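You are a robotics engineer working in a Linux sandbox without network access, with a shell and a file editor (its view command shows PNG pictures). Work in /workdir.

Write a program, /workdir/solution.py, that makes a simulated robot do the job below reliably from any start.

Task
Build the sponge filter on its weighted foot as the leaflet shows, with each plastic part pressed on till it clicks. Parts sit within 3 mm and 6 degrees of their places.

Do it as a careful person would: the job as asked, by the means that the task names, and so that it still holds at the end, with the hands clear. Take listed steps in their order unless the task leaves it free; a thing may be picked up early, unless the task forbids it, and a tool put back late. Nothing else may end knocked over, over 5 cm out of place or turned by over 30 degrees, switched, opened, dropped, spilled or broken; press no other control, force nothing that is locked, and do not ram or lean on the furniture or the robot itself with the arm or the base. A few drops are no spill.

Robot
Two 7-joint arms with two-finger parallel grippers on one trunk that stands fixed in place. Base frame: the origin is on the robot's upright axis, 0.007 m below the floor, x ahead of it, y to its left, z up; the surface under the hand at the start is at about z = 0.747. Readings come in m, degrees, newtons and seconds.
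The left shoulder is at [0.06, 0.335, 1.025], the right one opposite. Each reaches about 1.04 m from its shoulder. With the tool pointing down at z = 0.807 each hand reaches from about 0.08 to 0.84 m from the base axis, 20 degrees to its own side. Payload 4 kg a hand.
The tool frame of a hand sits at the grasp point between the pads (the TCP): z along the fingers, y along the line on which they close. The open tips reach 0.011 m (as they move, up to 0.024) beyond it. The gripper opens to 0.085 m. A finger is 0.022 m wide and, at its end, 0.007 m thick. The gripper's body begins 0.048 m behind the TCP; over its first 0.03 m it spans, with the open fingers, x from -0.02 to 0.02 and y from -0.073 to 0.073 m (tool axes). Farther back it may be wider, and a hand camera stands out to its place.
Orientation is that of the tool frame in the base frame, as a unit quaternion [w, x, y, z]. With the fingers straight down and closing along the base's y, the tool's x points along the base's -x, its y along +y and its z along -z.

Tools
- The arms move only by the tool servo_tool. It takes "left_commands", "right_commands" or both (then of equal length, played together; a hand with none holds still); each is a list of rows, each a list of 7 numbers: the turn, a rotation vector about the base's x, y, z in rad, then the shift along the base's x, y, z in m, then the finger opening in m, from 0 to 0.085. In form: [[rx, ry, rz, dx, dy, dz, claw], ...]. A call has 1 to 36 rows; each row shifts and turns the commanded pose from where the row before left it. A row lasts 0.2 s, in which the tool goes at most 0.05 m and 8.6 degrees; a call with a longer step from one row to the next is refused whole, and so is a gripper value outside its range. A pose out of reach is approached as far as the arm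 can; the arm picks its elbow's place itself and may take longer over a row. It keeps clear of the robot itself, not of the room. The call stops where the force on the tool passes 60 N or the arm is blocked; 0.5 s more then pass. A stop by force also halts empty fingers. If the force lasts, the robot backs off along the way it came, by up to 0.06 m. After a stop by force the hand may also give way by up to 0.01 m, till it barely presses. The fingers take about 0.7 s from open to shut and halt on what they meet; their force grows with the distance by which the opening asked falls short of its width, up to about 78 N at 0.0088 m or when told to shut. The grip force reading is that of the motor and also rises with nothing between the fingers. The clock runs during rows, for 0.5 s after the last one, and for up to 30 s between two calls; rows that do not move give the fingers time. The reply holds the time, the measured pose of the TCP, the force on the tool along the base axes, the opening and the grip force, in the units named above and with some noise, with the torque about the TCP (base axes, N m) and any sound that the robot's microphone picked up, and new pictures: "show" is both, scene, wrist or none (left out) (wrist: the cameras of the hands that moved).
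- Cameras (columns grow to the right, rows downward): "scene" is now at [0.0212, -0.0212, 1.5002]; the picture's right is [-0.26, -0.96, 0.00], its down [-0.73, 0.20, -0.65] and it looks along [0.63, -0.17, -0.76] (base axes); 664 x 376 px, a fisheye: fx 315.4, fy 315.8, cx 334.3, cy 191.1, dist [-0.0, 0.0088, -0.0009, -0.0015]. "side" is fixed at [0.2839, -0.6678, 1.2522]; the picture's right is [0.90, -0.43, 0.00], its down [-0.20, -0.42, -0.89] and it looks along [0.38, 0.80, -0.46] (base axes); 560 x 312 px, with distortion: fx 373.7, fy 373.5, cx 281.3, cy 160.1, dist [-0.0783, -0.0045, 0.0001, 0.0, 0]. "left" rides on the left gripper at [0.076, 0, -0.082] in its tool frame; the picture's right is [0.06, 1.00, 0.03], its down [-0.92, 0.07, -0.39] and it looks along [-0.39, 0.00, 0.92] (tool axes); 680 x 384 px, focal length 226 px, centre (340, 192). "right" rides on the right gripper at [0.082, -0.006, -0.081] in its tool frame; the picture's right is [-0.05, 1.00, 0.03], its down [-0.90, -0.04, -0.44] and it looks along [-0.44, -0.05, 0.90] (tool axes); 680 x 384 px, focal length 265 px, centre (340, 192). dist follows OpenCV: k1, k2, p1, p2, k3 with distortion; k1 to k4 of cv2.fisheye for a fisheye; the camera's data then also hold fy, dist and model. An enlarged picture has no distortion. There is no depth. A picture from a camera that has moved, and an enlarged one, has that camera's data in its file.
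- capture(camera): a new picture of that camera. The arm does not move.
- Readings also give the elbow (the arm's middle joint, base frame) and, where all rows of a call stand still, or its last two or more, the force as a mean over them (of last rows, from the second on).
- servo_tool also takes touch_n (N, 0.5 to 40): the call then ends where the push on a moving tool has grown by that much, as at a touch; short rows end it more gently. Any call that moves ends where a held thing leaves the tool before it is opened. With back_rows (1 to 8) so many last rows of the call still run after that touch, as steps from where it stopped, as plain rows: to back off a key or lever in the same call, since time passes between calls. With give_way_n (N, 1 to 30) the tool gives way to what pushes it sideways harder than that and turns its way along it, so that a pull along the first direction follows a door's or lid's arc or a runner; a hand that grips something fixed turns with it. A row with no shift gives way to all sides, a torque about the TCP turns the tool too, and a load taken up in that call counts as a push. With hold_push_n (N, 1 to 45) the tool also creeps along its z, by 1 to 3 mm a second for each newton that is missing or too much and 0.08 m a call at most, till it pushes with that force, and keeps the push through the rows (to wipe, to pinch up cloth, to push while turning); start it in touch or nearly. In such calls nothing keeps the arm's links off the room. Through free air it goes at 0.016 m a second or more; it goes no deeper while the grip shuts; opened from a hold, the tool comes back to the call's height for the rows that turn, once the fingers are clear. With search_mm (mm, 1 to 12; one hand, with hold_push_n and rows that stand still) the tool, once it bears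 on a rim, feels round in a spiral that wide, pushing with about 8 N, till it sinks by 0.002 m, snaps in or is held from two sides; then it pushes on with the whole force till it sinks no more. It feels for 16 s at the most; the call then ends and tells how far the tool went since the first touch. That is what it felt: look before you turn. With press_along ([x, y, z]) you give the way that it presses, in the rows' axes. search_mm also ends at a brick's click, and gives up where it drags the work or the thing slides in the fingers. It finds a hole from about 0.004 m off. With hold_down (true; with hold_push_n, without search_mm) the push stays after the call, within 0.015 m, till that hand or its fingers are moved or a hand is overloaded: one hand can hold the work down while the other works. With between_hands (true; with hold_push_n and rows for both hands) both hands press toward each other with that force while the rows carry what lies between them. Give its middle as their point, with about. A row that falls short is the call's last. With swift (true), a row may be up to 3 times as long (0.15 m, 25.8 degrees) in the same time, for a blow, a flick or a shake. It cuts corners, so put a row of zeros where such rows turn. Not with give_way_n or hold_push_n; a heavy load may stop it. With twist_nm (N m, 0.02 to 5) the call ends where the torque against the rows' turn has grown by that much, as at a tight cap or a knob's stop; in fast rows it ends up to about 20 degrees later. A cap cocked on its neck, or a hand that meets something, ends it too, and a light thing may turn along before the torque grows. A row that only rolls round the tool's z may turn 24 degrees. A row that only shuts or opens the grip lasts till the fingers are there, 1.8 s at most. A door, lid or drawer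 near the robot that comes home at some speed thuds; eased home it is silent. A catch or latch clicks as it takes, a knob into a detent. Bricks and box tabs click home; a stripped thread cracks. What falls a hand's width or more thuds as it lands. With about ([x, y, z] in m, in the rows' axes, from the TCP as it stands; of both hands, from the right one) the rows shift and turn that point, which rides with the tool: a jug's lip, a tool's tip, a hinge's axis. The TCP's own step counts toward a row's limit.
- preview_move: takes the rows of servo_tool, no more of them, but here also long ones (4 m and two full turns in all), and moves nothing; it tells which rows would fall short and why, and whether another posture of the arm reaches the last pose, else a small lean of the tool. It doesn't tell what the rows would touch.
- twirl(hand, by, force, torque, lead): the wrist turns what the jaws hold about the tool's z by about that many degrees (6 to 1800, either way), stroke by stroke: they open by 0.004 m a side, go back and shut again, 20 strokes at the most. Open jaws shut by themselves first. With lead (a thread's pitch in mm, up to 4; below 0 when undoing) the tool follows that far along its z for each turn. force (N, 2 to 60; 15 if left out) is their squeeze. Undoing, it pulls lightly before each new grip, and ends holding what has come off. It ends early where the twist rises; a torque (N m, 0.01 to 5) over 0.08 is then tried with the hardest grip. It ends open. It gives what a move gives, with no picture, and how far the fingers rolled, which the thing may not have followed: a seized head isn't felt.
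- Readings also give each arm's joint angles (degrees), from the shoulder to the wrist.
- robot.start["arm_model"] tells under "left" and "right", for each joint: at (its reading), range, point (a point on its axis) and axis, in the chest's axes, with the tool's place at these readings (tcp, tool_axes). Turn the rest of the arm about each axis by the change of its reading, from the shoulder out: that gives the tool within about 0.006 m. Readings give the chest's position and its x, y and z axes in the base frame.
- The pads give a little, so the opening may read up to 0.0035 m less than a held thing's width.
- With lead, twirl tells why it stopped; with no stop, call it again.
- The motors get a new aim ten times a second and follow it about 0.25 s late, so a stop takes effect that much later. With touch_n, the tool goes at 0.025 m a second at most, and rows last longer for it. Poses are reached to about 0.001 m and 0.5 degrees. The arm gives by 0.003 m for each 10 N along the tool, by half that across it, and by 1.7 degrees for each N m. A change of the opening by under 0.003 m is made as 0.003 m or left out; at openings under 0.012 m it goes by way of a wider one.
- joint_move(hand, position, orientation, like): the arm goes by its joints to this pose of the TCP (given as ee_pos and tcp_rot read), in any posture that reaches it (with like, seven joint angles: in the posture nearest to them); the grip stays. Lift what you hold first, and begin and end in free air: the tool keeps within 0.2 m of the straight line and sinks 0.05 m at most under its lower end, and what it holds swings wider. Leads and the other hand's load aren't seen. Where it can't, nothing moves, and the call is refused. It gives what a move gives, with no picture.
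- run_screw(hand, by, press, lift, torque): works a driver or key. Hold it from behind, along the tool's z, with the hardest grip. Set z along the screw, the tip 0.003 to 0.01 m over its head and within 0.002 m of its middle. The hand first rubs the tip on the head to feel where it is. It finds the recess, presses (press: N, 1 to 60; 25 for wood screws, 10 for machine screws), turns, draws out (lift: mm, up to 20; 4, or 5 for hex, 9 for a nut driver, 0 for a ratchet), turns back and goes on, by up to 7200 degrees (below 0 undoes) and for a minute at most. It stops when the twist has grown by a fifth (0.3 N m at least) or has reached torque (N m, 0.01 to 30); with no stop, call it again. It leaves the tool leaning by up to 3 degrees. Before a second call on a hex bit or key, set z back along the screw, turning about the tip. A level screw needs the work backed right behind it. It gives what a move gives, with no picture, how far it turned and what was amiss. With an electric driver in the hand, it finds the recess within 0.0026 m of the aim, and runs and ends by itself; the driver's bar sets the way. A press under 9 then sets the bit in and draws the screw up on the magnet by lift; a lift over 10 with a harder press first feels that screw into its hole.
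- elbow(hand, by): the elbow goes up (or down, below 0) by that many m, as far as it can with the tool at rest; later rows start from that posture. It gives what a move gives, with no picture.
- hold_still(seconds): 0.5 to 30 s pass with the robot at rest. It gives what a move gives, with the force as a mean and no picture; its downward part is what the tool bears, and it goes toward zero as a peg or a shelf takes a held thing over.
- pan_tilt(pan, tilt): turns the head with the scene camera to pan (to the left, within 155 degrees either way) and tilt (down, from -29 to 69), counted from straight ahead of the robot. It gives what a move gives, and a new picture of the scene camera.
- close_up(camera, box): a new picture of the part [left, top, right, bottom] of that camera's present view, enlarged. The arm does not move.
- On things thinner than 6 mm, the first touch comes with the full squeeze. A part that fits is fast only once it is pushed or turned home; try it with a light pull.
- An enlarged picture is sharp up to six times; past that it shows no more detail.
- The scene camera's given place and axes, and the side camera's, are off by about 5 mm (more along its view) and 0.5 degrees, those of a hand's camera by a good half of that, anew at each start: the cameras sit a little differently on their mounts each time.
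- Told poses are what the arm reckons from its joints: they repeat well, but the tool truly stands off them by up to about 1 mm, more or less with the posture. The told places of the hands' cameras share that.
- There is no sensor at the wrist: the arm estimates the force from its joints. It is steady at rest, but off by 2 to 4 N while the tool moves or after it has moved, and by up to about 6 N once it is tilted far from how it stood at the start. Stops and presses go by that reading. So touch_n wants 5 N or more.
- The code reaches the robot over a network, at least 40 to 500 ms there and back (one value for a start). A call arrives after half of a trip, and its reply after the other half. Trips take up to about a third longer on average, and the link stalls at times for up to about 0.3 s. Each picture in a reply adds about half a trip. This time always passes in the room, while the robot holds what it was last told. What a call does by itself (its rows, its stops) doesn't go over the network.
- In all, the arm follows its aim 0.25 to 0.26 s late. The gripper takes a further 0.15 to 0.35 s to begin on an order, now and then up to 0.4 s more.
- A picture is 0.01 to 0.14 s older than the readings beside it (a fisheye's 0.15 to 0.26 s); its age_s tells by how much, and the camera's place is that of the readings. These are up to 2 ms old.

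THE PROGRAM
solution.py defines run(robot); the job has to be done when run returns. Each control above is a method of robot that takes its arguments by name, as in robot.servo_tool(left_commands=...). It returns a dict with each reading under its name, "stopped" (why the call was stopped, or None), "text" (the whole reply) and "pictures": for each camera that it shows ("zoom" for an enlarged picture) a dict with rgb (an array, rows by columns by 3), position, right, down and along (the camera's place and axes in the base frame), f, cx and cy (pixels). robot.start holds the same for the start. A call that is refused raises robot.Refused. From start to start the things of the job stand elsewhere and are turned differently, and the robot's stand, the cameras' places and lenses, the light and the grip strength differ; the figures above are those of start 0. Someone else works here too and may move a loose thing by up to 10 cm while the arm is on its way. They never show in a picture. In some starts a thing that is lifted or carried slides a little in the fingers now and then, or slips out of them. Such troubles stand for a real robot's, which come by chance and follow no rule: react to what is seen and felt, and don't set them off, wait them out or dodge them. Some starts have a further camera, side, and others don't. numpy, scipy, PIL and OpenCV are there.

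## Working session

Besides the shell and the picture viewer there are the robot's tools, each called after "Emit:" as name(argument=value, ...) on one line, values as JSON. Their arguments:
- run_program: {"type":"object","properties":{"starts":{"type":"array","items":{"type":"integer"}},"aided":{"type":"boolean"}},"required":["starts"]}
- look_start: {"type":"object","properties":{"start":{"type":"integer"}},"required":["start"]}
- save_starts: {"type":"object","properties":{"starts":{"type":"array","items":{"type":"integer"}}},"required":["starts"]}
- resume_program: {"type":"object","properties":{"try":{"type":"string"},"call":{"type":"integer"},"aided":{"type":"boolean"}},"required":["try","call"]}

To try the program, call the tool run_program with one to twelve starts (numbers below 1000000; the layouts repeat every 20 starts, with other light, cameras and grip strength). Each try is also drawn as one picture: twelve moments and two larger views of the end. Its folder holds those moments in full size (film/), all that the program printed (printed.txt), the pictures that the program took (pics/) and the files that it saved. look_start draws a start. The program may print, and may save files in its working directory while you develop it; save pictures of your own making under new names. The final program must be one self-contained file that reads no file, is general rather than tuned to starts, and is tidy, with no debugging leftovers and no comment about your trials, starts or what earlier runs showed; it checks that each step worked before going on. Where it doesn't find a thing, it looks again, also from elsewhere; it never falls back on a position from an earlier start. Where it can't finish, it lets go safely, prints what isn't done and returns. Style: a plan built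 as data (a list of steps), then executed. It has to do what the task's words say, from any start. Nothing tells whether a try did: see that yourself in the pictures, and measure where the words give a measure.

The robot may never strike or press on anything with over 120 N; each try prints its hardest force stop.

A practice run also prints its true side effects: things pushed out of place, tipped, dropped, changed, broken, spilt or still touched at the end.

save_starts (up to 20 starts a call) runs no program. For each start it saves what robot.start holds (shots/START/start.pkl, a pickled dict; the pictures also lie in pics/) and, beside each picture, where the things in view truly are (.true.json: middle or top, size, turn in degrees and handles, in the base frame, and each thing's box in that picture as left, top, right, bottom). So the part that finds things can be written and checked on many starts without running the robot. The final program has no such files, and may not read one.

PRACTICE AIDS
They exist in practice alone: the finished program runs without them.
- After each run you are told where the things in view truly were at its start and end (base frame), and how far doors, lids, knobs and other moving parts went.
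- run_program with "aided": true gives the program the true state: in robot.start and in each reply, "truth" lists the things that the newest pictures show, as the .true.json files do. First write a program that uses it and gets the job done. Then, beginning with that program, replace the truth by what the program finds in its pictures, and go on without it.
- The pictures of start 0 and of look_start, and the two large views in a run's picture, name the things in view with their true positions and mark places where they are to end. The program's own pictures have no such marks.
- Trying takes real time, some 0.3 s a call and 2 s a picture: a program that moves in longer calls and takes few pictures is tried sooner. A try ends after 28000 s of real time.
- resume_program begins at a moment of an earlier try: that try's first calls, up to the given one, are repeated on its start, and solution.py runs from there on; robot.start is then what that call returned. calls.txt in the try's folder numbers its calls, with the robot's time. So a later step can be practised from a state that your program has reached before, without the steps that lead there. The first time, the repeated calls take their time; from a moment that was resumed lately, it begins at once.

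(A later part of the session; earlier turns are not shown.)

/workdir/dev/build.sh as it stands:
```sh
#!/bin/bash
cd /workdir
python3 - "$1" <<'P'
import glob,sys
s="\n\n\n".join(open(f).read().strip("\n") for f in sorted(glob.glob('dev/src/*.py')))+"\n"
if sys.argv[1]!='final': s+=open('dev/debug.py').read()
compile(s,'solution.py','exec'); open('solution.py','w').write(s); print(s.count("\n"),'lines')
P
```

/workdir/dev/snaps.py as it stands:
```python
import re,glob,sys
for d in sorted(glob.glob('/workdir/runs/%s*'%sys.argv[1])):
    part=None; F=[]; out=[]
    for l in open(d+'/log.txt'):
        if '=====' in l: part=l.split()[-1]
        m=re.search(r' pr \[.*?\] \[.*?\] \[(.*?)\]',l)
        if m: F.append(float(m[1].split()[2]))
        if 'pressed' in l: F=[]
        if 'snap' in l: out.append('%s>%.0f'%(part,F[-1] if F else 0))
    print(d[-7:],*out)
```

```bash
cd /workdir && cp -r dev/src dev/src_057; python3 dev/snaps.py 057; grep -h "SETBACK\|CRASH\|DEBUGERR\|OFF" runs/057_*/log.txt | cut -c1-150 | head -30; grep -h " ! " runs/057_*/log.txt | sed 's/^ *[0-9.]* *//; s/[0-9]\+/N/g' | sort | uniq -c | sort -rn | head -12; grep -h END runs/057_*/log.txt | tr '\n' ';'; awk '/PUSH outlet/{f=1} f{print} /pressed/{if(f) exit}' runs/057_start325/log.txt | cut -c1-140
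```

```text
tart325 core>20 cap>23 tube>40 tube>38 spout>25 inlet>9
tart330 core>10 cap>31 tube>10 tube>13 spout>22 inlet>5
tart331 core>31 cap>10 tube>21 tube>22 spout>5 inlet>14
tart332 core>7 cap>17 tube>17 spout>8 inlet>1
tart333 core>23 cap>31 tube>35 tube>35 spout>30 inlet>5
tart334 core>4 cap>11 tube>21 tube>21 spout>3 inlet>11
tart335 core>7 cap>3 tube>20 spout>34 inlet>12
tart336 core>20 cap>4 tube>35 spout>8 inlet>5
tart337 core>4 cap>18 tube>3 spout>11 inlet>1
tart338 core>16 cap>7 tube>35 tube>35 spout>23 inlet>8
tart339 core>13 cap>35 tube>22 tube>27 spout>20 inlet>5
tart340 core>21 cap>20 tube>8 spout>3 inlet>15
  44.2    jm right [ 606. -131.  996.] [ 31.  18.  13. 115. -34.   3.   6.] OFF 9
  83.2    jm right [ 660. -235. 1027.] [ 11.  18.   3. 112. -39.   1.  15.] OFF 10
  49.6    jm right [ 614. -126.  999.] [ 32.  19.  13. 114. -33.   3.   7.] OFF 9
  88.9    jm right [ 589. -255.  981.] [ 15.  14.   7. 122. -37.   1.   6.] OFF 9
 436.0    jm left [667. 244. 826.] [  1.  40.  -7. 107. -88.   0.  97.] OFF 8
1891.8    jm right [ 642. -253.  869.] [ -2.  33. -10. 111.  21.   1.  38.] OFF 8
 452.1    jm left [559. 164. 990.] [ 20.  12.   3. 123. -48.   1.   9.] OFF 11
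1998.0    jm right [ 564. -156.  946.] [ 26.  18.   7. 122. -35.  -0.   2.] OFF 9
  72.5    jm right [ 665. -437. 1012.] [ -1.  20.   9. 111.  44.   1. -19.] OFF 8
  89.8    jm right [ 612. -271. 1000.] [ 12.  14.   7. 119. -38.   2.  10.] OFF 9
 261.2    jm left [599. 126. 985.] [ 25.  18.   3. 118. -45.  -4.   7.] OFF 8
1152.0    jm right [ 576. -268.  949.] [ 14.  17.   7. 124. -35.  -0.   1.] OFF 10
  43.5    jm right [ 573. -126.  972.] [ 34.  17.  13. 119. -32.   1.   1.] OFF 8
  76.0    jm right [ 604. -259.  983.] [ 14.  16.   7. 120. -37.   1.   7.] OFF 9
 643.9    jm right [ 623. -282.  969.] [  5.  19.   1. 117. -38.   1.   9.] OFF 8
  41.5    jm right [ 568. -125.  993.] [ 17.  15.  -3. 119. -42.   4.  16.] OFF 8
 222.3    jm left [623. 204. 989.] [ 18.  18.   7. 115. -36.   3.  10.] OFF 8
 932.0    jm right [ 588. -196.  954.] [ 14.  19.  -1. 122. -46.  -4.   4.] OFF 8
1071.8    jm right [ 580. -264.  941.] [  8.  18.   1. 123. -38.  -1.   3.] OFF 8
 733.8    jm right [ 544. -169.  943.] [ 26.  16.   7. 125. -35.  -1.  -0.] OFF 8
1033.0    jm right [ 586. -216.  955.] [ 11.  18.  -3. 122. -46.  -4.   4.] OFF 10
  84.9    jm right [ 716. -172. 1070.] [  8.  22.  -5. 101. -43.   1.  27.] OFF 10
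  42.1    jm left [597. 128. 981.] [ 18.  19.  -3. 117. -38.  -1.  11.] OFF 10
 499.2    jm left [589. 218. 961.] [ 11.  17.  -3. 122. -46.  -4.   5.] OFF 9
1201.8    jm right [ 540. -156.  979.] [ 22.  12.   3. 125. -44.   2.   7.] OFF 12
 800.2    jm right [ 622. -284.  996.] [ 10.  16.   7. 117. -36.   2.  10.] OFF 9
1610.3    jm right [ 579. -265.  961.] [ 14.  15.   7. 123. -34.   0.   3.] OFF 8
 231.3    jm left [585. 217. 952.] [ 11.  18.  -2. 123. -47.  -4.   4.] OFF 8
 701.0    jm left [615. -26. 946.] [ 24.  45.   0. 122.  22. -64.  -6.] OFF 34
 701.0 SETBACK the air stone is not in the fingers
     58 ! servo_tool None heard snap
     10 ! servo_tool stopped in row N (right hand): the arm was blocked; the comm heard None
      8 ! servo_tool stopped in row N (left hand): the arm was blocked; the comma heard None
      5 ! servo_tool stopped in row N (right hand): the arm was blocked; the comm heard snap
      5 ! servo_tool stopped in row N (left hand): the held thing left the tool;  heard None
      4 ! servo_tool stopped in row N (left hand): the arm was blocked; the comma heard snap
      4 ! servo_tool stopped in row N (left hand): the arm was blocked; the comm heard pop
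      2 ! servo_tool stopped in row N (right hand): the held thing left the tool; heard None
      2 ! servo_tool stopped in row N (right hand): the arm was blocked; the com heard pop
      1 ! servo_tool None heard pop
      1 ! joint_move stopped (left hand): the held thing left the tool; the comma heard None
1944.2 END real 2710 cpu 422;1976.3 END real 2604 cpu 325;2138.0 END real 2713 cpu 344;1662.9 END real 2152 cpu 271;1818.5 END real 2629 cpu 429;1850.5 END real 2781 cpu 362;1298.5 END real 1827 cpu 251;1604.9 END real 2168 cpu 282;1321.5 END real 1879 cpu 262;1734.3 END real 2452 cpu 389;1856.6 END real 2636 cpu 423;1867.1 END real 2382 cpu 336;1355.8  PUSH outlet spout
1368.2    jm left [ 651.  -61. 1034.] [ 14.  53.   6.  93.  63. -81. -34.] 
1369.6    jm left [674. -77. 996.] [ 13.  60.   6.  79.  71. -81. -40.] 
1373.2    jm right [ 561. -123. 1007.] [ -8.  31.  -9. 136.  46. -64.  -5.] 
1377.5    jm right [ 569.  -91. 1016.] [ 28.  30. -10. 139. -23. -68.   7.] 
1379.5    jm right [551. -85. 968.] [ 42.  38.  -8. 136. -46. -73.   9.] 
1379.5  follow True [675.5 -86.1 731.5] 0.1s 
1383.2    pr [ 0.   0.  -2.3] [0. 0. 0.] [-0.6  0.  -1.2] 0.0 38.1
1384.0    pr [ 0.1 -0.3 -2.6] [-0.2 -0.1 -0.1] [-0.6  0.   2.2] 0.0 41.6
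1384.8    pr [ 0.5 -0.5 -2.7] [-0.3 -0.4 -0. ] [-1.3  0.9  5.1] 0.0 42.1
1385.7    pr [ 0.4 -0.2 -2.8] [-0.2 -0.1 -0.1] [-0.7  0.9 10. ] 0.0 41.3
1386.5    pr [ 0.2  0.2 -2.8] [-0.1 -0.1  0.2] [-0.9  0.8 14.3] 0.0 41.7
1387.4    pr [-0.2  0.1 -2.9] [ 0.2 -0.2 -0. ] [-0.4  0.8 18.2] 0.0 42.1
1388.2    pr [-0.2  0.3 -2.9] [ 0.1 -0.2 -0.2] [-1.   0.6 21.4] 0.0 41.2
1389.1    pr [ 0.2  0.1 -2.9] [-0.2  0.1  0.1] [-2.   0.2 25.9] 0.0 42.2
1389.9    pr [ 0.   0.2 -2.9] [-0.   0.2 -0.2] [-1.9  0.2 30.9] 0.0 41.7
1391.7    ! servo_tool stopped in row 3 (left hand): the arm was blocked; the comma heard None
1391.7    pr [ 1.5 -0.5 -2.5] [-0.2 -0.1 -0.1] [-2.6  1.1  1.3] 0.0 41.6
1392.9    pr [ 1.6 -0.4 -2.4] [-0.2 -0.2 -0.2] [-2.8  1.1  1.4] 0.0 41.9
1392.9  pressed 2.5 of 9.4
```

View /workdir/runs/057_start325/film.png

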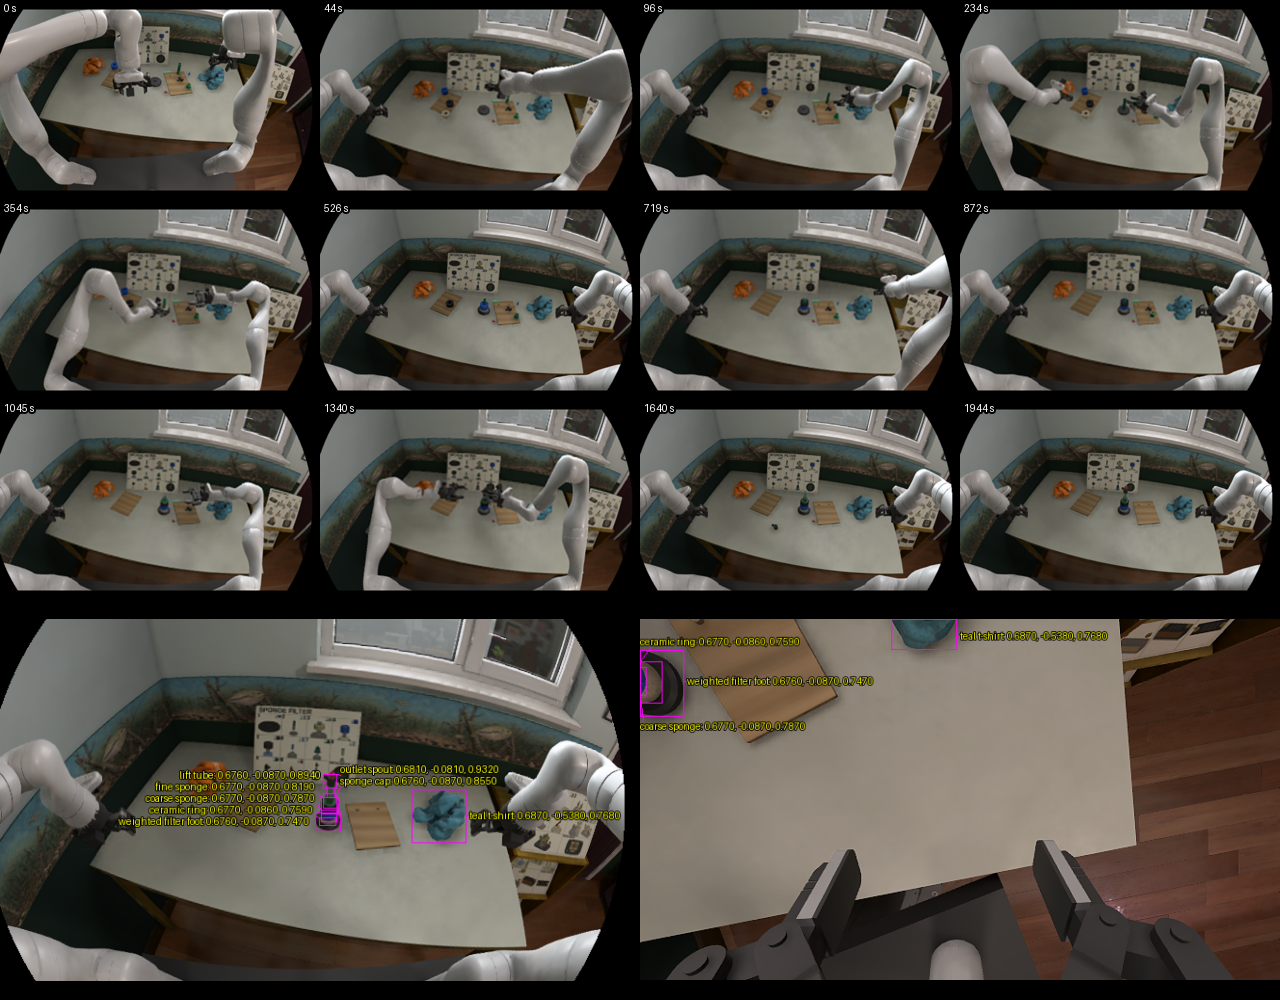

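```bash
cd /workdir && dev/build.sh final && cp solution.py dev/final_058.py && grep -n -i "debug\|truth\|pickle\|open(\|trial\|start [0-9]\|run 0\|TODO" solution.py; grep -c "#" solution.py; grep "#" solution.py
```

```text
2175 lines
1372:        def is_open(a, b):
1377:        if is_open(0, 1):
1385:            shut = next((leg for leg in zip(chain, chain[1:]) if not is_open(*leg)), None)
14
# ---------------------------------------------------------------- geometry
# ---------------------------------------------------------------- pictures and model fitting
# ---------------------------------------------------------------- the things of the job and the plan
# ---------------------------------------------------------------- finding the things in pictures
# ---------------------------------------------------------------- what is known of the table
# ---------------------------------------------------------------- the robot
    # seeing
    # going through free air
    # short straight moves
# ---------------------------------------------------------------- choosing a grasp
# ---------------------------------------------------------------- looking round
# ---------------------------------------------------------------- building
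    # into the hand
    # from the hand onto the filter
```

Emit:
run_program(starts=[341,342,343,344,345,346,347,348,349,351,352,358])

```text
start 341: the program ran to its end; ended at 1690 s after 1070 calls; force stops 0; side effects: none; picture: runs/058_start341/film.png
truly, at the start (base frame, m): weighted filter foot middle [0.638, 0.108, 0.746], turned 178.0 degrees; ceramic ring middle [0.517, 0.356, 0.751], turned -98.0 degrees; coarse sponge middle [0.648, 0.21, 0.756], turned 79.0 degrees; fine sponge middle [0.693, 0.372, 0.755], turned 58.0 degrees; air stone middle [0.603, -0.132, 0.756], turned -100.0 degrees; slotted core middle [0.682, -0.173, 0.791], turned -91.0 degrees; sponge cap middle [0.526, -0.071, 0.762], turned 108.0 degrees; lift tube middle [0.591, -0.204, 0.75], turned 22.0 degrees; outlet spout middle [0.641, -0.199, 0.753], turned -15.0 degrees; air inlet middle [0.72, -0.051, 0.749], turned 46.0 degrees; tube board middle [0.629, -0.126, 0.74], turned -88.0 degrees; sponge board middle [0.592, 0.314, 0.736], turned -99.0 degrees; teal t-shirt middle [0.709, -0.414, 0.767], its own corners (two of the hem, then the upper outer ends) [[0.734, -0.474, 0.733], [0.686, -0.423, 0.733], [0.719, -0.308, 0.733], [0.748, -0.389, 0.733]], the middle of its top edge [0.73, -0.398, 0.808], 17% lying open; sponge filter leaflet middle [0.884, -0.001, 0.864], turned -94.0 degrees
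truly, at the end (base frame, m): weighted filter foot middle [0.639, 0.107, 0.746], turned 178.0 degrees; ceramic ring middle [0.639, 0.107, 0.758], turned -112.0 degrees; coarse sponge middle [0.639, 0.107, 0.786], turned 118.0 degrees; fine sponge middle [0.639, 0.107, 0.818], turned 30.0 degrees; air stone middle [0.639, 0.107, 0.845], turned -95.0 degrees; slotted core middle [0.639, 0.107, 0.798], turned -91.0 degrees; sponge cap middle [0.639, 0.107, 0.854], turned 122.0 degrees; lift tube middle [0.639, 0.107, 0.893], turned 39.0 degrees; outlet spout middle [0.644, 0.113, 0.931], turned 50.0 degrees; air inlet middle [0.639, 0.107, 0.956], turned 120.0 degrees; sponge board middle [0.592, 0.314, 0.736], turned -99.0 degrees; teal t-shirt middle [0.709, -0.414, 0.767], its own corners (two of the hem, then the upper outer ends) [[0.734, -0.474, 0.733], [0.686, -0.423, 0.733], [0.719, -0.308, 0.733], [0.748, -0.389, 0.733]], the middle of its top edge [0.73, -0.398, 0.808], 17% lying open
The slotted core is home.
The ceramic ring is home.
The coarse sponge is home.
The fine sponge is home.
The air stone is home.
The sponge cap is home.
The lift tube is home.
The outlet spout does not click; the part under it is turned over.
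The lift tube is home.
The outlet spout is home.
The air inlet is home.
The sponge filter is built.

start 342: the program ran to its end; ended at 1378 s after 805 calls; force stops 0; side effects: none; picture: runs/058_start342/film.png
truly, at the start (base frame, m): weighted filter foot middle [0.682, 0.106, 0.748], turned -105.0 degrees; ceramic ring middle [0.718, 0.389, 0.753], turned -169.0 degrees; coarse sponge middle [0.587, 0.288, 0.761], turned -103.0 degrees; fine sponge middle [0.735, 0.295, 0.757], turned 86.0 degrees; air stone middle [0.574, -0.112, 0.758], turned -45.0 degrees; slotted core middle [0.729, -0.07, 0.793], turned 116.0 degrees; sponge cap middle [0.673, -0.118, 0.764], turned -39.0 degrees; lift tube middle [0.77, 0.011, 0.752], turned -89.0 degrees; outlet spout middle [0.601, 0.021, 0.755], turned -90.0 degrees; air inlet middle [0.6, -0.069, 0.751], turned -157.0 degrees; sponge board middle [0.638, 0.361, 0.738], turned -96.0 degrees; tube board middle [0.672, -0.047, 0.742], turned -93.0 degrees
truly, at the end (base frame, m): weighted filter foot middle [0.681, 0.107, 0.748], turned -105.0 degrees; ceramic ring middle [0.682, 0.108, 0.76], turned 154.0 degrees; coarse sponge middle [0.681, 0.107, 0.788], turned -105.0 degrees; fine sponge middle [0.681, 0.107, 0.82], turned 90.0 degrees; air stone middle [0.681, 0.107, 0.847], turned -47.0 degrees; slotted core middle [0.681, 0.107, 0.8], turned 132.0 degrees; sponge cap middle [0.681, 0.107, 0.856], turned -32.0 degrees; lift tube middle [0.681, 0.107, 0.895], turned 114.0 degrees; outlet spout middle [0.688, 0.109, 0.933], turned 20.0 degrees; air inlet middle [0.681, 0.107, 0.958], turned -142.0 degrees; sponge board middle [0.638, 0.361, 0.738], turned -96.0 degrees
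The slotted core is home.
The ceramic ring is home.
The coarse sponge is home.
The fine sponge is home.
The air stone is home.
The sponge cap is home.
The lift tube is home.
The outlet spout is home.
The air inlet is home.
The sponge filter is built.

start 343: the program ran to its end; ended at 1441 s after 881 calls; force stops 0; side effects: none; picture: runs/058_start343/film.png
truly, at the start (base frame, m): weighted filter foot middle [0.64, 0.048, 0.755], turned -63.0 degrees; ceramic ring middle [0.602, 0.332, 0.76], turned 56.0 degrees; coarse sponge middle [0.798, 0.229, 0.768], turned -42.0 degrees; fine sponge middle [0.668, 0.274, 0.764], turned 89.0 degrees; air stone middle [0.621, -0.06, 0.765], turned -26.0 degrees; slotted core middle [0.715, -0.168, 0.8], turned -81.0 degrees; sponge cap middle [0.674, -0.086, 0.771], turned -67.0 degrees; lift tube middle [0.585, -0.234, 0.751], turned -84.0 degrees; outlet spout middle [0.592, -0.111, 0.762], turned 139.0 degrees; air inlet middle [0.776, -0.088, 0.749], turned -115.0 degrees; tube board middle [0.638, -0.133, 0.75], turned -97.0 degrees; sponge board middle [0.696, 0.277, 0.746], turned -85.0 degrees; teal t-shirt middle [0.729, -0.433, 0.776], its own corners (two of the hem, then the upper outer ends) [[0.75, -0.494, 0.743], [0.706, -0.441, 0.743], [0.745, -0.328, 0.743], [0.769, -0.411, 0.742]], the middle of its top edge [0.751, -0.418, 0.818], 17% lying open
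truly, at the end (base frame, m): weighted filter foot middle [0.64, 0.048, 0.755], turned -63.0 degrees; ceramic ring middle [0.641, 0.049, 0.767], turned 88.0 degrees; coarse sponge middle [0.64, 0.049, 0.795], turned -25.0 degrees; fine sponge middle [0.641, 0.049, 0.827], turned 61.0 degrees; air stone middle [0.64, 0.048, 0.854], turned -53.0 degrees; slotted core middle [0.64, 0.048, 0.807], turned -47.0 degrees; sponge cap middle [0.64, 0.048, 0.863], turned -117.0 degrees; lift tube middle [0.64, 0.048, 0.903], turned -130.0 degrees; outlet spout middle [0.637, 0.055, 0.941], turned 120.0 degrees; air inlet middle [0.64, 0.048, 0.966], turned 94.0 degrees
The slotted core is home.
The ceramic ring is home.
The coarse sponge is home.
The fine sponge is home.
The air stone is home.
The sponge cap is home.
The lift tube is home.
The outlet spout is home.
Setback: the air inlet is no longer where it was.
The air inlet is home.
The sponge filter is built.

start 344: the program ran to its end; ended at 1514 s after 780 calls; force stops 0; side effects: none; picture: runs/058_start344/film.png
truly, at the start (base frame, m): weighted filter foot middle [0.735, -0.23, 0.756], turned -132.0 degrees; ceramic ring middle [0.725, -0.107, 0.758], turned -152.0 degrees; coarse sponge middle [0.878, 0.041, 0.769], turned 111.0 degrees; fine sponge middle [0.679, 0.05, 0.763], turned -145.0 degrees; air stone middle [0.557, -0.513, 0.766], turned 72.0 degrees; slotted core middle [0.71, -0.509, 0.801], turned 107.0 degrees; sponge cap middle [0.709, -0.422, 0.772], turned 98.0 degrees; lift tube middle [0.611, -0.416, 0.761], turned -36.0 degrees; outlet spout middle [0.667, -0.538, 0.763], turned -175.0 degrees; air inlet middle [0.636, -0.348, 0.75], turned -11.0 degrees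; tube board middle [0.672, -0.466, 0.75], turned -103.0 degrees; teal t-shirt middle [0.673, -0.742, 0.777], its own corners (two of the hem, then the upper outer ends) [[0.682, -0.806, 0.743], [0.649, -0.745, 0.743], [0.711, -0.642, 0.743], [0.717, -0.728, 0.743]], the middle of its top edge [0.698, -0.732, 0.818], 17% lying open
truly, at the end (base frame, m): weighted filter foot middle [0.734, -0.231, 0.756], turned -132.0 degrees; ceramic ring middle [0.735, -0.23, 0.768], turned -130.0 degrees; coarse sponge middle [0.735, -0.231, 0.796], turned 77.0 degrees; fine sponge middle [0.734, -0.23, 0.828], turned 173.0 degrees; air stone middle [0.735, -0.231, 0.855], turned 83.0 degrees; slotted core middle [0.734, -0.231, 0.808], turned 169.0 degrees; sponge cap middle [0.734, -0.231, 0.864], turned 95.0 degrees; lift tube middle [0.734, -0.231, 0.903], turned -115.0 degrees; outlet spout middle [0.729, -0.226, 0.941], turned 140.0 degrees; air inlet middle [0.734, -0.231, 0.966], turned -130.0 degrees; tube board middle [0.672, -0.466, 0.75], turned -103.0 degrees
The slotted core is home.
The ceramic ring is home.
The coarse sponge is home.
The fine sponge is home.
The air stone is home.
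The sponge cap is home.
The lift tube is home.
The outlet spout is home.
The air inlet is home.
The sponge filter is built.

start 345: the program ran to its end; ended at 1895 s after 1135 calls; force stops 0; side effects: none; picture: runs/058_start345/film.png
truly, at the start (base frame, m): weighted filter foot middle [0.676, -0.086, 0.747], turned 21.0 degrees; ceramic ring middle [0.628, 0.18, 0.752], turned 38.0 degrees; coarse sponge middle [0.857, 0.219, 0.76], turned -74.0 degrees; fine sponge middle [0.724, 0.161, 0.756], turned 2.0 degrees; air stone middle [0.736, -0.353, 0.748], turned -155.0 degrees; slotted core middle [0.744, -0.265, 0.792], turned 29.0 degrees; sponge cap middle [0.606, -0.311, 0.763], turned 54.0 degrees; lift tube middle [0.753, -0.179, 0.752], turned -173.0 degrees; outlet spout middle [0.676, -0.265, 0.754], turned 122.0 degrees; air inlet middle [0.577, -0.151, 0.741], turned -109.0 degrees; sponge board middle [0.75, 0.194, 0.737], turned -116.0 degrees; tube board middle [0.659, -0.247, 0.741], turned -85.0 degrees
truly, at the end (base frame, m): weighted filter foot middle [0.715, -0.025, 0.747], turned 21.0 degrees; ceramic ring middle [0.715, -0.025, 0.759], turned 6.0 degrees; coarse sponge middle [0.714, -0.025, 0.787], turned -131.0 degrees; fine sponge middle [0.714, -0.025, 0.819], turned -23.0 degrees; air stone middle [0.715, -0.024, 0.846], turned -147.0 degrees; slotted core middle [0.715, -0.025, 0.799], turned 72.0 degrees; sponge cap middle [0.715, -0.025, 0.855], turned 61.0 degrees; lift tube middle [0.715, -0.025, 0.894], turned -116.0 degrees; outlet spout middle [0.717, -0.019, 0.932], turned 71.0 degrees; air inlet middle [0.715, -0.025, 0.957], turned 130.0 degrees; teal t-shirt middle [0.687, -0.538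, 0.768], its own corners (two of the hem, then the upper outer ends) [[0.7, -0.602, 0.734], [0.663, -0.543, 0.734], [0.719, -0.437, 0.734], [0.731, -0.522, 0.734]], the middle of its top edge [0.712, -0.527, 0.809], 17% lying open
The slotted core is home.
The ceramic ring is home.
The coarse sponge is home.
The fine sponge is home.
The air stone is home.
The sponge cap is home.
The lift tube is home.
The outlet spout does not click; the part under it is turned over.
The lift tube is home.
The outlet spout is home.
The air inlet is home.
The sponge filter is built.

start 346: the program ran to its end; ended at 2096 s after 1054 calls; force stops 0; side effects: none; picture: runs/058_start346/film.png
truly, at the start (base frame, m): weighted filter foot middle [0.724, -0.208, 0.758], turned -114.0 degrees; ceramic ring middle [0.748, 0.049, 0.763], turned 49.0 degrees; coarse sponge middle [0.818, -0.08, 0.771], turned -135.0 degrees; fine sponge middle [0.661, -0.044, 0.767], turned 58.0 degrees; air stone middle [0.556, -0.462, 0.768], turned 84.0 degrees; slotted core middle [0.672, -0.489, 0.803], turned -78.0 degrees; sponge cap middle [0.588, -0.385, 0.774], turned 100.0 degrees; lift tube middle [0.757, -0.339, 0.755], turned -146.0 degrees; outlet spout middle [0.71, -0.552, 0.756], turned -141.0 degrees; air inlet middle [0.615, -0.469, 0.761], turned -155.0 degrees; tube board middle [0.604, -0.429, 0.753], turned -117.0 degrees; teal t-shirt middle [0.668, -0.729, 0.779], its own corners (two of the hem, then the upper outer ends) [[0.68, -0.793, 0.746], [0.644, -0.733, 0.746], [0.7, -0.628, 0.746], [0.711, -0.713, 0.745]], the middle of its top edge [0.692, -0.718, 0.821], 17% lying open
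truly, at the end (base frame, m): weighted filter foot middle [0.724, -0.212, 0.758], turned -111.0 degrees; ceramic ring middle [0.724, -0.211, 0.77], turned 33.0 degrees; coarse sponge middle [0.723, -0.211, 0.798], turned -140.0 degrees; fine sponge middle [0.723, -0.212, 0.83], turned 47.0 degrees; air stone middle [0.723, -0.212, 0.858], turned 57.0 degrees; slotted core middle [0.724, -0.212, 0.811], turned -36.0 degrees; sponge cap middle [0.724, -0.212, 0.867], turned 110.0 degrees; lift tube middle [0.724, -0.212, 0.906], turned -119.0 degrees; outlet spout middle [0.728, -0.206, 0.944], turned 51.0 degrees; air inlet middle [0.724, -0.212, 0.969], turned -117.0 degrees; tube board middle [0.604, -0.429, 0.753], turned -117.0 degrees
The slotted core is home.
The ceramic ring is home.
The coarse sponge is home.
The fine sponge is home.
The air stone is home.
The sponge cap is home.
The lift tube is home.
The outlet spout does not click; the part under it is turned over.
The lift tube is home.
The outlet spout is home.
The air inlet is home.
The sponge filter is built.

start 347: the program ran to its end; ended at 1611 s after 837 calls; force stops 0; side effects: none; picture: runs/058_start347/film.png
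truly, at the start (base frame, m): weighted filter foot middle [0.701, 0.167, 0.757], turned -73.0 degrees; ceramic ring middle [0.533, 0.342, 0.762], turned -147.0 degrees; coarse sponge middle [0.642, 0.369, 0.77], turned 116.0 degrees; fine sponge middle [0.709, 0.424, 0.766], turned 85.0 degrees; air stone middle [0.663, 0.043, 0.758], turned 51.0 degrees; slotted core middle [0.754, -0.102, 0.802], turned 97.0 degrees; sponge cap middle [0.587, -0.002, 0.773], turned -98.0 degrees; lift tube middle [0.823, -0.023, 0.753], turned 139.0 degrees; outlet spout middle [0.691, -0.154, 0.761], turned -130.0 degrees; air inlet middle [0.675, -0.094, 0.76], turned -158.0 degrees; sponge board middle [0.623, 0.388, 0.748], turned -94.0 degrees; tube board middle [0.674, -0.07, 0.752], turned -95.0 degrees; orange towel middle [0.696, 0.651, 0.764], its own corners [[0.603, 0.649, 0.744], [0.654, 0.564, 0.744], [0.725, 0.533, 0.746], [0.78, 0.734, 0.744]], 23% lying open; teal t-shirt middle [0.794, -0.325, 0.778], its own corners (two of the hem, then the upper outer ends) [[0.825, -0.382, 0.744], [0.773, -0.337, 0.744], [0.794, -0.219, 0.744], [0.831, -0.297, 0.744]], the middle of its top edge [0.814, -0.307, 0.82], 17% lying open; sponge filter leaflet middle [0.915, 0.252, 0.876], turned -86.0 degrees
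truly, at the end (base frame, m): weighted filter foot middle [0.701, 0.165, 0.757], turned -67.0 degrees; ceramic ring middle [0.701, 0.165, 0.769], turned -164.0 degrees; coarse sponge middle [0.701, 0.165, 0.797], turned 113.0 degrees; fine sponge middle [0.701, 0.165, 0.829], turned 41.0 degrees; air stone middle [0.702, 0.165, 0.856], turned 76.0 degrees; slotted core middle [0.701, 0.165, 0.809], turned 127.0 degrees; sponge cap middle [0.701, 0.165, 0.865], turned -85.0 degrees; lift tube middle [0.701, 0.165, 0.904], turned 18.0 degrees; outlet spout middle [0.699, 0.172, 0.942], turned 105.0 degrees; air inlet middle [0.701, 0.165, 0.968], turned -117.0 degrees; sponge board middle [0.623, 0.388, 0.748], turned -94.0 degrees
The slotted core is home.
The ceramic ring is home.
The coarse sponge is home.
The fine sponge is home.
The air stone is home.
The sponge cap is home.
The lift tube is home.
The outlet spout is home.
The air inlet is home.
The sponge filter is built.

start 348: the program ran to its end; ended at 1931 s after 1163 calls; force stops 0; side effects: none; picture: runs/058_start348/film.png
truly, at the start (base frame, m): weighted filter foot middle [0.67, 0.053, 0.753], turned -139.0 degrees; ceramic ring middle [0.716, 0.224, 0.755], turned 56.0 degrees; coarse sponge middle [0.771, 0.339, 0.766], turned 177.0 degrees; fine sponge middle [0.607, 0.361, 0.762], turned 67.0 degrees; air stone middle [0.71, -0.198, 0.763], turned -108.0 degrees; slotted core middle [0.823, -0.151, 0.798], turned -42.0 degrees; sponge cap middle [0.633, -0.053, 0.76], turned 87.0 degrees; lift tube middle [0.741, -0.079, 0.758], turned -54.0 degrees; outlet spout middle [0.791, -0.213, 0.757], turned -33.0 degrees; air inlet middle [0.69, -0.168, 0.756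], turned -35.0 degrees; tube board middle [0.743, -0.146, 0.748], turned -64.0 degrees; sponge board middle [0.68, 0.32, 0.744], turned -91.0 degrees
truly, at the end (base frame, m): weighted filter foot middle [0.669, 0.052, 0.753], turned -138.0 degrees; ceramic ring middle [0.67, 0.053, 0.765], turned 91.0 degrees; coarse sponge middle [0.67, 0.052, 0.793], turned 173.0 degrees; fine sponge middle [0.669, 0.053, 0.825], turned 12.0 degrees; air stone middle [0.67, 0.053, 0.852], turned -117.0 degrees; slotted core middle [0.669, 0.052, 0.805], turned -16.0 degrees; sponge cap middle [0.669, 0.052, 0.861], turned 62.0 degrees; lift tube middle [0.669, 0.052, 0.9], turned -100.0 degrees; outlet spout middle [0.665, 0.058, 0.939], turned 130.0 degrees; air inlet middle [0.669, 0.052, 0.964], turned -115.0 degrees
The slotted core is home.
The ceramic ring is home.
The coarse sponge is home.
The fine sponge is home.
The air stone is home.
The sponge cap is home.
Setback: the lift tube is no longer where it was.
The lift tube is home.
Setback: something is in the way to the outlet spout.
The outlet spout does not click; the part under it is turned over.
The lift tube is home.
The outlet spout is home.
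The air inlet is home.
The sponge filter is built.

start 349: the program ran to its end; ended at 1895 s after 1111 calls; force stops 0; side effects: none; picture: runs/058_start349/film.png
truly, at the start (base frame, m): weighted filter foot middle [0.612, 0.08, 0.756], turned 140.0 degrees; ceramic ring middle [0.759, 0.331, 0.761], turned 63.0 degrees; coarse sponge middle [0.724, 0.252, 0.769], turned 119.0 degrees; fine sponge middle [0.64, 0.359, 0.765], turned 30.0 degrees; air stone middle [0.715, -0.14, 0.766], turned 26.0 degrees; slotted core middle [0.684, -0.184, 0.801], turned 162.0 degrees; sponge cap middle [0.677, -0.056, 0.772], turned 115.0 degrees; lift tube middle [0.756, -0.115, 0.752], turned -93.0 degrees; outlet spout middle [0.541, -0.138, 0.763], turned -11.0 degrees; air inlet middle [0.538, -0.23, 0.759], turned -78.0 degrees; tube board middle [0.624, -0.143, 0.75], turned -78.0 degrees; sponge board middle [0.652, 0.305, 0.746], turned -121.0 degrees; teal t-shirt middle [0.725, -0.418, 0.777], its own corners (two of the hem, then the upper outer ends) [[0.751, -0.478, 0.743], [0.703, -0.428, 0.743], [0.735, -0.312, 0.743], [0.764, -0.393, 0.743]], the middle of its top edge [0.747, -0.402, 0.819], 17% lying open
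truly, at the end (base frame, m): weighted filter foot middle [0.613, 0.079, 0.756], turned 141.0 degrees; ceramic ring middle [0.613, 0.079, 0.768], turned 75.0 degrees; coarse sponge middle [0.613, 0.08, 0.796], turned 127.0 degrees; fine sponge middle [0.613, 0.08, 0.828], turned 5.0 degrees; air stone middle [0.613, 0.08, 0.855], turned 21.0 degrees; slotted core middle [0.613, 0.079, 0.808], turned 156.0 degrees; sponge cap middle [0.613, 0.079, 0.864], turned 138.0 degrees; lift tube middle [0.613, 0.079, 0.903], turned 33.0 degrees; outlet spout middle [0.62, 0.082, 0.941], turned 22.0 degrees; air inlet middle [0.613, 0.079, 0.966], turned -144.0 degrees; sponge board middle [0.652, 0.305, 0.746], turned -121.0 degrees
The slotted core is home.
The ceramic ring is home.
The coarse sponge is home.
The fine sponge is home.
The air stone is home.
The sponge cap is home.
The lift tube is home.
The outlet spout does not click; the part under it is turned over.
The lift tube is home.
The outlet spout is home.
The air inlet is home.
The sponge filter is built.

start 351: the program ran to its end; ended at 639 s after 349 calls; force stops 0; side effects: none; picture: runs/058_start351/film.png
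truly, at the start (base frame, m): weighted filter foot middle [0.7, 0.037, 0.755], turned 158.0 degrees; ceramic ring middle [0.567, 0.151, 0.76], turned -55.0 degrees; coarse sponge middle [0.533, 0.249, 0.768], turned -67.0 degrees; fine sponge middle [0.66, 0.31, 0.763], turned 113.0 degrees; air stone middle [0.628, -0.198, 0.765], turned 0.0 degrees; slotted core middle [0.749, -0.269, 0.8], turned -77.0 degrees; sponge cap middle [0.794, -0.107, 0.762], turned 31.0 degrees; lift tube middle [0.764, -0.201, 0.76], turned -63.0 degrees; outlet spout middle [0.71, -0.308, 0.755], turned 19.0 degrees; air inlet middle [0.619, -0.135, 0.758], turned -146.0 degrees; tube board middle [0.697, -0.204, 0.749], turned -99.0 degrees; sponge board middle [0.64, 0.211, 0.745], turned -69.0 degrees; teal t-shirt middle [0.807, -0.464, 0.776], its own corners (two of the hem, then the upper outer ends) [[0.838, -0.521, 0.742], [0.785, -0.476, 0.742], [0.806, -0.358, 0.742], [0.843, -0.435, 0.742]], the middle of its top edge [0.826, -0.446, 0.818], 17% lying open
truly, at the end (base frame, m): weighted filter foot middle [0.7, 0.037, 0.755], turned 158.0 degrees; ceramic ring middle [0.567, 0.151, 0.76], turned -55.0 degrees; coarse sponge middle [0.533, 0.249, 0.768], turned -67.0 degrees; fine sponge middle [0.66, 0.31, 0.763], turned 113.0 degrees; air stone middle [0.628, -0.198, 0.765], turned 0.0 degrees; slotted core middle [0.694, -0.243, 0.761], turned -118.0 degrees; sponge cap middle [0.794, -0.107, 0.762], turned 31.0 degrees; lift tube middle [0.765, -0.203, 0.76], turned -63.0 degrees; outlet spout middle [0.71, -0.308, 0.755], turned 19.0 degrees; air inlet middle [0.619, -0.136, 0.758], turned -67.0 degrees
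Setback: the slotted core does not come in line with the filter.
Setback: the filter is not where it was.
Setback: the filter is not where it was.
Setback: the filter is not where it was.
Setback: the filter is not where it was.
Setback: the filter is not where it was.
Setback: there is no room to take the slotted core.
Setback: the filter is not where it was.
Stopped, as the filter is not where it was. Not done: slotted core, ceramic ring, coarse sponge, fine sponge, air stone, sponge cap, lift tube, outlet spout, air inlet.

start 352: the program ran to its end; ended at 1280 s after 830 calls; force stops 0; side effects: none; picture: runs/058_start352/film.png
truly, at the start (base frame, m): weighted filter foot middle [0.703, -0.028, 0.76], turned 144.0 degrees; ceramic ring middle [0.592, 0.147, 0.765], turned -155.0 degrees; coarse sponge middle [0.7, 0.07, 0.773], turned -71.0 degrees; fine sponge middle [0.589, 0.048, 0.769], turned -102.0 degrees; air stone middle [0.699, -0.312, 0.77], turned -76.0 degrees; slotted core middle [0.701, -0.376, 0.805], turned -60.0 degrees; sponge cap middle [0.566, -0.307, 0.776], turned 76.0 degrees; lift tube middle [0.636, -0.392, 0.765], turned -132.0 degrees; outlet spout middle [0.484, -0.265, 0.758], turned -40.0 degrees; air inlet middle [0.78, -0.255, 0.755], turned -111.0 degrees; tube board middle [0.651, -0.319, 0.755], turned -93.0 degrees; sponge board middle [0.665, 0.117, 0.751], turned -76.0 degrees
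truly, at the end (base frame, m): weighted filter foot middle [0.685, -0.075, 0.76], turned 144.0 degrees; ceramic ring middle [0.686, -0.075, 0.772], turned -154.0 degrees; coarse sponge middle [0.686, -0.075, 0.8], turned -59.0 degrees; fine sponge middle [0.685, -0.075, 0.832], turned -105.0 degrees; air stone middle [0.685, -0.075, 0.86], turned -85.0 degrees; slotted core middle [0.685, -0.075, 0.813], turned 4.0 degrees; sponge cap middle [0.685, -0.075, 0.869], turned 89.0 degrees; lift tube middle [0.685, -0.075, 0.908], turned -145.0 degrees; outlet spout middle [0.691, -0.08, 0.946], turned -39.0 degrees; air inlet middle [0.685, -0.075, 0.971], turned 5.0 degrees; tube board middle [0.651, -0.319, 0.755], turned -93.0 degrees
The slotted core is home.
The ceramic ring is home.
The coarse sponge is home.
The fine sponge is home.
The air stone is home.
The sponge cap is home.
The lift tube is home.
The outlet spout is home.
The air inlet is home.
The sponge filter is built.

start 358: the program ran to its end; ended at 2101 s after 1064 calls; force stops 0; side effects: none; picture: runs/058_start358/film.png
truly, at the start (base frame, m): weighted filter foot middle [0.741, -0.113, 0.759], turned -100.0 degrees; ceramic ring middle [0.688, 0.025, 0.764], turned 6.0 degrees; coarse sponge middle [0.712, 0.134, 0.772], turned 104.0 degrees; fine sponge middle [0.82, 0.146, 0.768], turned -148.0 degrees; air stone middle [0.724, -0.259, 0.769], turned 28.0 degrees; slotted core middle [0.765, -0.402, 0.804], turned -3.0 degrees; sponge cap middle [0.701, -0.364, 0.775], turned -179.0 degrees; lift tube middle [0.758, -0.281, 0.764], turned -95.0 degrees; outlet spout middle [0.689, -0.43, 0.759], turned -24.0 degrees; air inlet middle [0.63, -0.354,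 0.762], turned 45.0 degrees; tube board middle [0.719, -0.333, 0.754], turned -100.0 degrees; sponge board middle [0.751, 0.105, 0.75], turned -81.0 degrees
truly, at the end (base frame, m): weighted filter foot middle [0.675, -0.092, 0.759], turned -103.0 degrees; ceramic ring middle [0.676, -0.093, 0.771], turned -10.0 degrees; coarse sponge middle [0.675, -0.092, 0.799], turned 84.0 degrees; fine sponge middle [0.675, -0.092, 0.831], turned 174.0 degrees; air stone middle [0.677, -0.092, 0.858], turned 33.0 degrees; slotted core middle [0.675, -0.092, 0.811], turned 54.0 degrees; sponge cap middle [0.675, -0.092, 0.867], turned -120.0 degrees; lift tube middle [0.675, -0.092, 0.907], turned -123.0 degrees; outlet spout middle [0.679, -0.086, 0.945], turned 60.0 degrees; air inlet middle [0.675, -0.092, 0.97], turned -120.0 degrees
The slotted core is home.
The ceramic ring is home.
The coarse sponge is home.
The fine sponge is home.
The air stone is home.
The sponge cap is home.
The lift tube is home.
The outlet spout does not click; the part under it is turned over.
The lift tube is home.
The outlet spout is home.
The air inlet is home.
The sponge filter is built.
```

View /workdir/runs/058_start351/film.png

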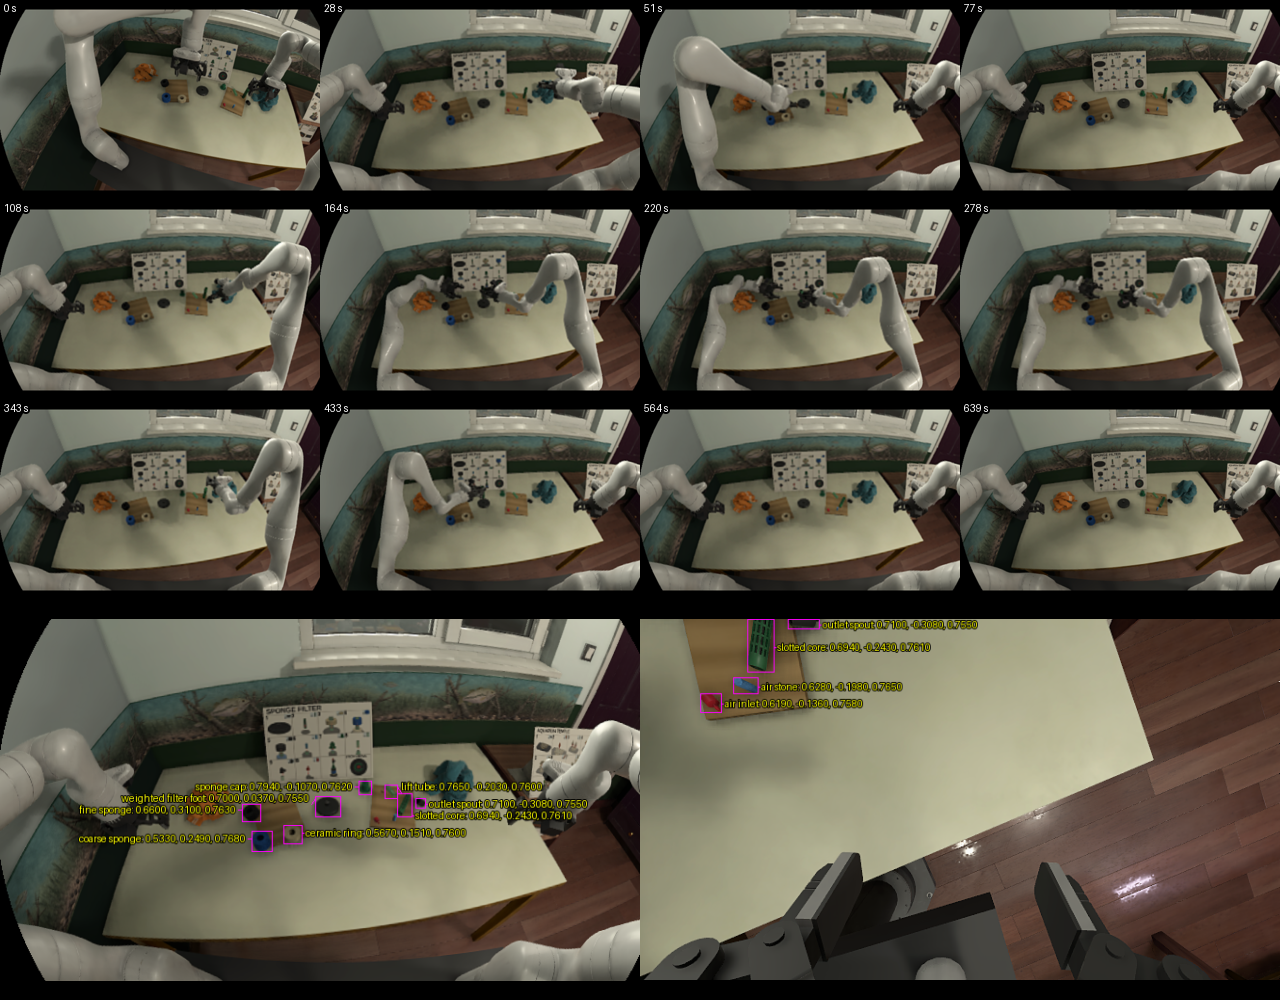

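```bash
cd /workdir; cat dev/runpics.py; cat dev/mont.py; ls runs/058_start351/pics | grep png | tr '\n' ' ' | sed 's/.png//g' | cut -c1-1500
```

```text
exec(open('/workdir/dev/fake.py').read())
import json,re
_r,_b,_=fake(); MOUNT={h.side:h.mount for h in _b.hands}
def calib(run):
    out={}
    for l in open(run+'/log.txt'):
        m=re.match(r'.*calib (\w+) \[(.*)\] \[(.*)\]',l)
        if m: out[m[1]]=Pose(Rotation.from_rotvec(np.radians(np.array(m[3].split(),float))).as_matrix(),np.array(m[2].split(),float)*MM)
    return out
def shot(path):
    d=json.load(open(path+'.json')); d['rgb']=cv2.imread(path+'.png')[...,::-1]; return d
def hand_views(run,cams=('left','right')):
    """[(n, side, whole, [zooms])]"""
    cal=calib(run); out=[]
    for f in sorted(glob.glob(run+'/pics/*.png'),key=lambda f:int(os.path.basename(f).split('_')[0])):
        n,k=os.path.basename(f)[:-4].split('_')
        if n=='000': continue
        if k=='zoom': out[-1][3].append(f[:-4])
        else: out.append((n,k,f[:-4],[]))
    return [v for v in out if v[1] in cams],cal
def load_view(v,cal,doubt):
    s=shot(v[2]); T=camera_pose(s)@MOUNT[v[1]].inverse; corr=T@cal[v[1]].inverse@T.inverse
    mk=lambda s:Picture(np.float32(s['rgb'])/150,corr@camera_pose(s),s['f'],np.array([s['cx'],s['cy']])-.5,doubt=doubt,screens=((gripper(85)[2],T),))
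    W=mk(s); Zs=balanced(W,[mk(shot(z)) for z in v[3]],.74)
    pts=grid(spaced(.4,.8,.02),spaced(-.4,.4,.02),[.74]); W.image/=commonest_colour(W.sample(W.project(pts[W.shows(pts)])))
    return W,Zs

def head_map(v,level):
    mk=lambda s:Picture(np.float32(s['rgb'])/150,camera_pose(s),s['f'],np.array([s['cx'],s['cy']])-.5,fisheye=s['dist'] if s.get('model')=='fisheye' else None,doubt=.0007)
    return TableMap(balanced(mk(shot(v[2])),[mk(shot(z)) for z in v[3]],level),level)

def mounts(start):
    S=pickle.load(open('/workdir/shots/%s/start.pkl'%start,'rb'))
    for side in('left','right'):
        T=Pose(Rotation.from_quat(np.roll(S[side+'_tcp_rot'],-1)).as_matrix(),S[side+'_ee_pos']); MOUNT[side]=T.inverse@camera_pose(S['pictures'][side])

def mounts(run):
    """the start tool pose is fingers-down; its place follows from the nominal mount if no shot is saved"""
    st=str(run).split('start')[-1]; f='/workdir/shots/%s/start.pkl'%st
    if not os.path.exists(f): return False
    S=pickle.load(open(f,'rb'))
    for side in('left','right'):
        T=Pose(Rotation.from_quat(np.roll(S[side+'_tcp_rot'],-1)).as_matrix(),S[side+'_ee_pos']); MOUNT[side]=T.inverse@camera_pose(S['pictures'][side])
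    return True
def timed_views(run):
    """views with the robot's time of their last close-up"""
    V,cal=hand_views(run,('left','right','scene')); ts=[]
    for l in open(run+'/calls.txt'):
        w=l.split()
        if len(w)<4: continue
        if w[3] in('capture','pan_tilt'): ts.append(float(w[1]))
        if w[3]=='close_up': ts[-1]=float(w[1])
    assert len(ts)==len(V),(len(ts),len(V))
    return V,np.array(ts),cal
def events(run,kind):
    """(time, part, gap, foot, rel, true, tilt, line) of each 'held' or 'INSPECT' line"""
    part=None;gap=0;foot=None
    for l in open(run+'/log.txt'):
        if '=====' in l: part=[p for p in PARTS if p.name in l][0]
        if 'check gap' in l: gap=float(l.split()[3])
        if m:=re.match(r'.*follow True \[(.*?)\]',l): foot=np.array(m[1].split(),float)*MM
        if m:=re.match(r' *([\d.]+) +'+kind+r' .*?rel \[(.*?)\] TRUE\[(.*?)\] (\d+)',l):
            yield float(m[1]),part,gap,foot,np.array(m[2].split(),float)*MM,np.array(m[3].split(),float)*MM,int(m[4]),l
import sys,cv2,numpy as np
def mont(files,out,cols=2,scale=1.0,gamma=1.0):
    ims=[cv2.imread(f) if isinstance(f,str) else f for f in files]
    if scale!=1: ims=[cv2.resize(i,None,fx=scale,fy=scale,interpolation=cv2.INTER_AREA if scale<1 else cv2.INTER_CUBIC) for i in ims]
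    h=max(i.shape[0] for i in ims); w=max(i.shape[1] for i in ims)
    rows=(len(ims)+cols-1)//cols
    M=np.zeros((rows*h,cols*w,3),np.uint8)
    for k,i in enumerate(ims):
        M[k//cols*h:k//cols*h+i.shape[0],k%cols*w:k%cols*w+i.shape[1]]=i
    if gamma!=1: M=(255*(M/255.)**gamma).astype(np.uint8)
    cv2.imwrite(out,M)
if __name__=='__main__':
    mont(sys.argv[5:],sys.argv[1],int(sys.argv[2]),float(sys.argv[3]),float(sys.argv[4]))
000_left 000_right 000_scene 000_side 004_left 005_zoom 006_zoom 010_right 011_zoom 012_zoom 013_scene 018_scene 019_zoom 020_zoom 021_scene 022_zoom 023_zoom 024_zoom 028_left 029_zoom 035_left 036_zoom 040_left 041_zoom 044_scene 045_zoom 046_zoom 047_scene 048_zoom 049_zoom 050_zoom 054_right 055_zoom 059_right 060_zoom 064_right 065_zoom 070_right 071_zoom 075_right 076_zoom 085_left 086_zoom 087_zoom 093_left 094_zoom 095_zoom 096_right 097_zoom 100_zoom 104_left 105_zoom 106_zoom 107_right 108_zoom 113_left 114_zoom 115_zoom 118_left 119_zoom 121_zoom 122_right 123_zoom 126_zoom 130_left 131_zoom 132_zoom 133_right 134_zoom 138_left 139_zoom 140_zoom 144_left 145_zoom 146_zoom 147_right 148_zoom 151_zoom 155_left 156_zoom 157_zoom 158_right 159_zoom 163_left 164_zoom 165_zoom 169_left 170_zoom 171_zoom 172_right 173_zoom 176_zoom 180_left 181_zoom 182_zoom 183_right 184_zoom 196_left 197_zoom 198_left 199_zoom 200_zoom 202_left 207_left 208_zoom 211_left 215_left 216_zoom 218_left 219_zoom 221_zoom 223_left 224_zoom 225_zoom 231_scene 232_zoom 233_zoom 234_zoom 237_right 238_zoom 242_right 243_zoom 246_right 247_zoom 253_left 254_zoom 257_left 258_zoom 269_right 273_right 274_zoom 275_zoom 279_right 280_zoom 281_zoom 282_left 283_zoom 286_zoom 289_right 293_right 294_zoom 295_zoom 298_right 304_right 320_right 324_right 325_zoom 326_right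 327_zoom 328_zoom 332_right 337_right 338_zoom 339_right 340_zoom 341_zoom 344_right 345_zoom 346_zoom 351_scene 352_zoom 353_zoom 35
```

```bash
cd /workdir/runs/058_start351/pics && python3 /workdir/dev/mont.py /workdir/v/m.png 3 0.7 0.8 029_zoom.png 036_zoom.png 041_zoom.png 085_left.png 087_zoom.png 095_zoom.png 097_zoom.png 106_zoom.png 130_left.png 182_zoom.png 196_left.png 211_left.png
```

```text
(no output)
```

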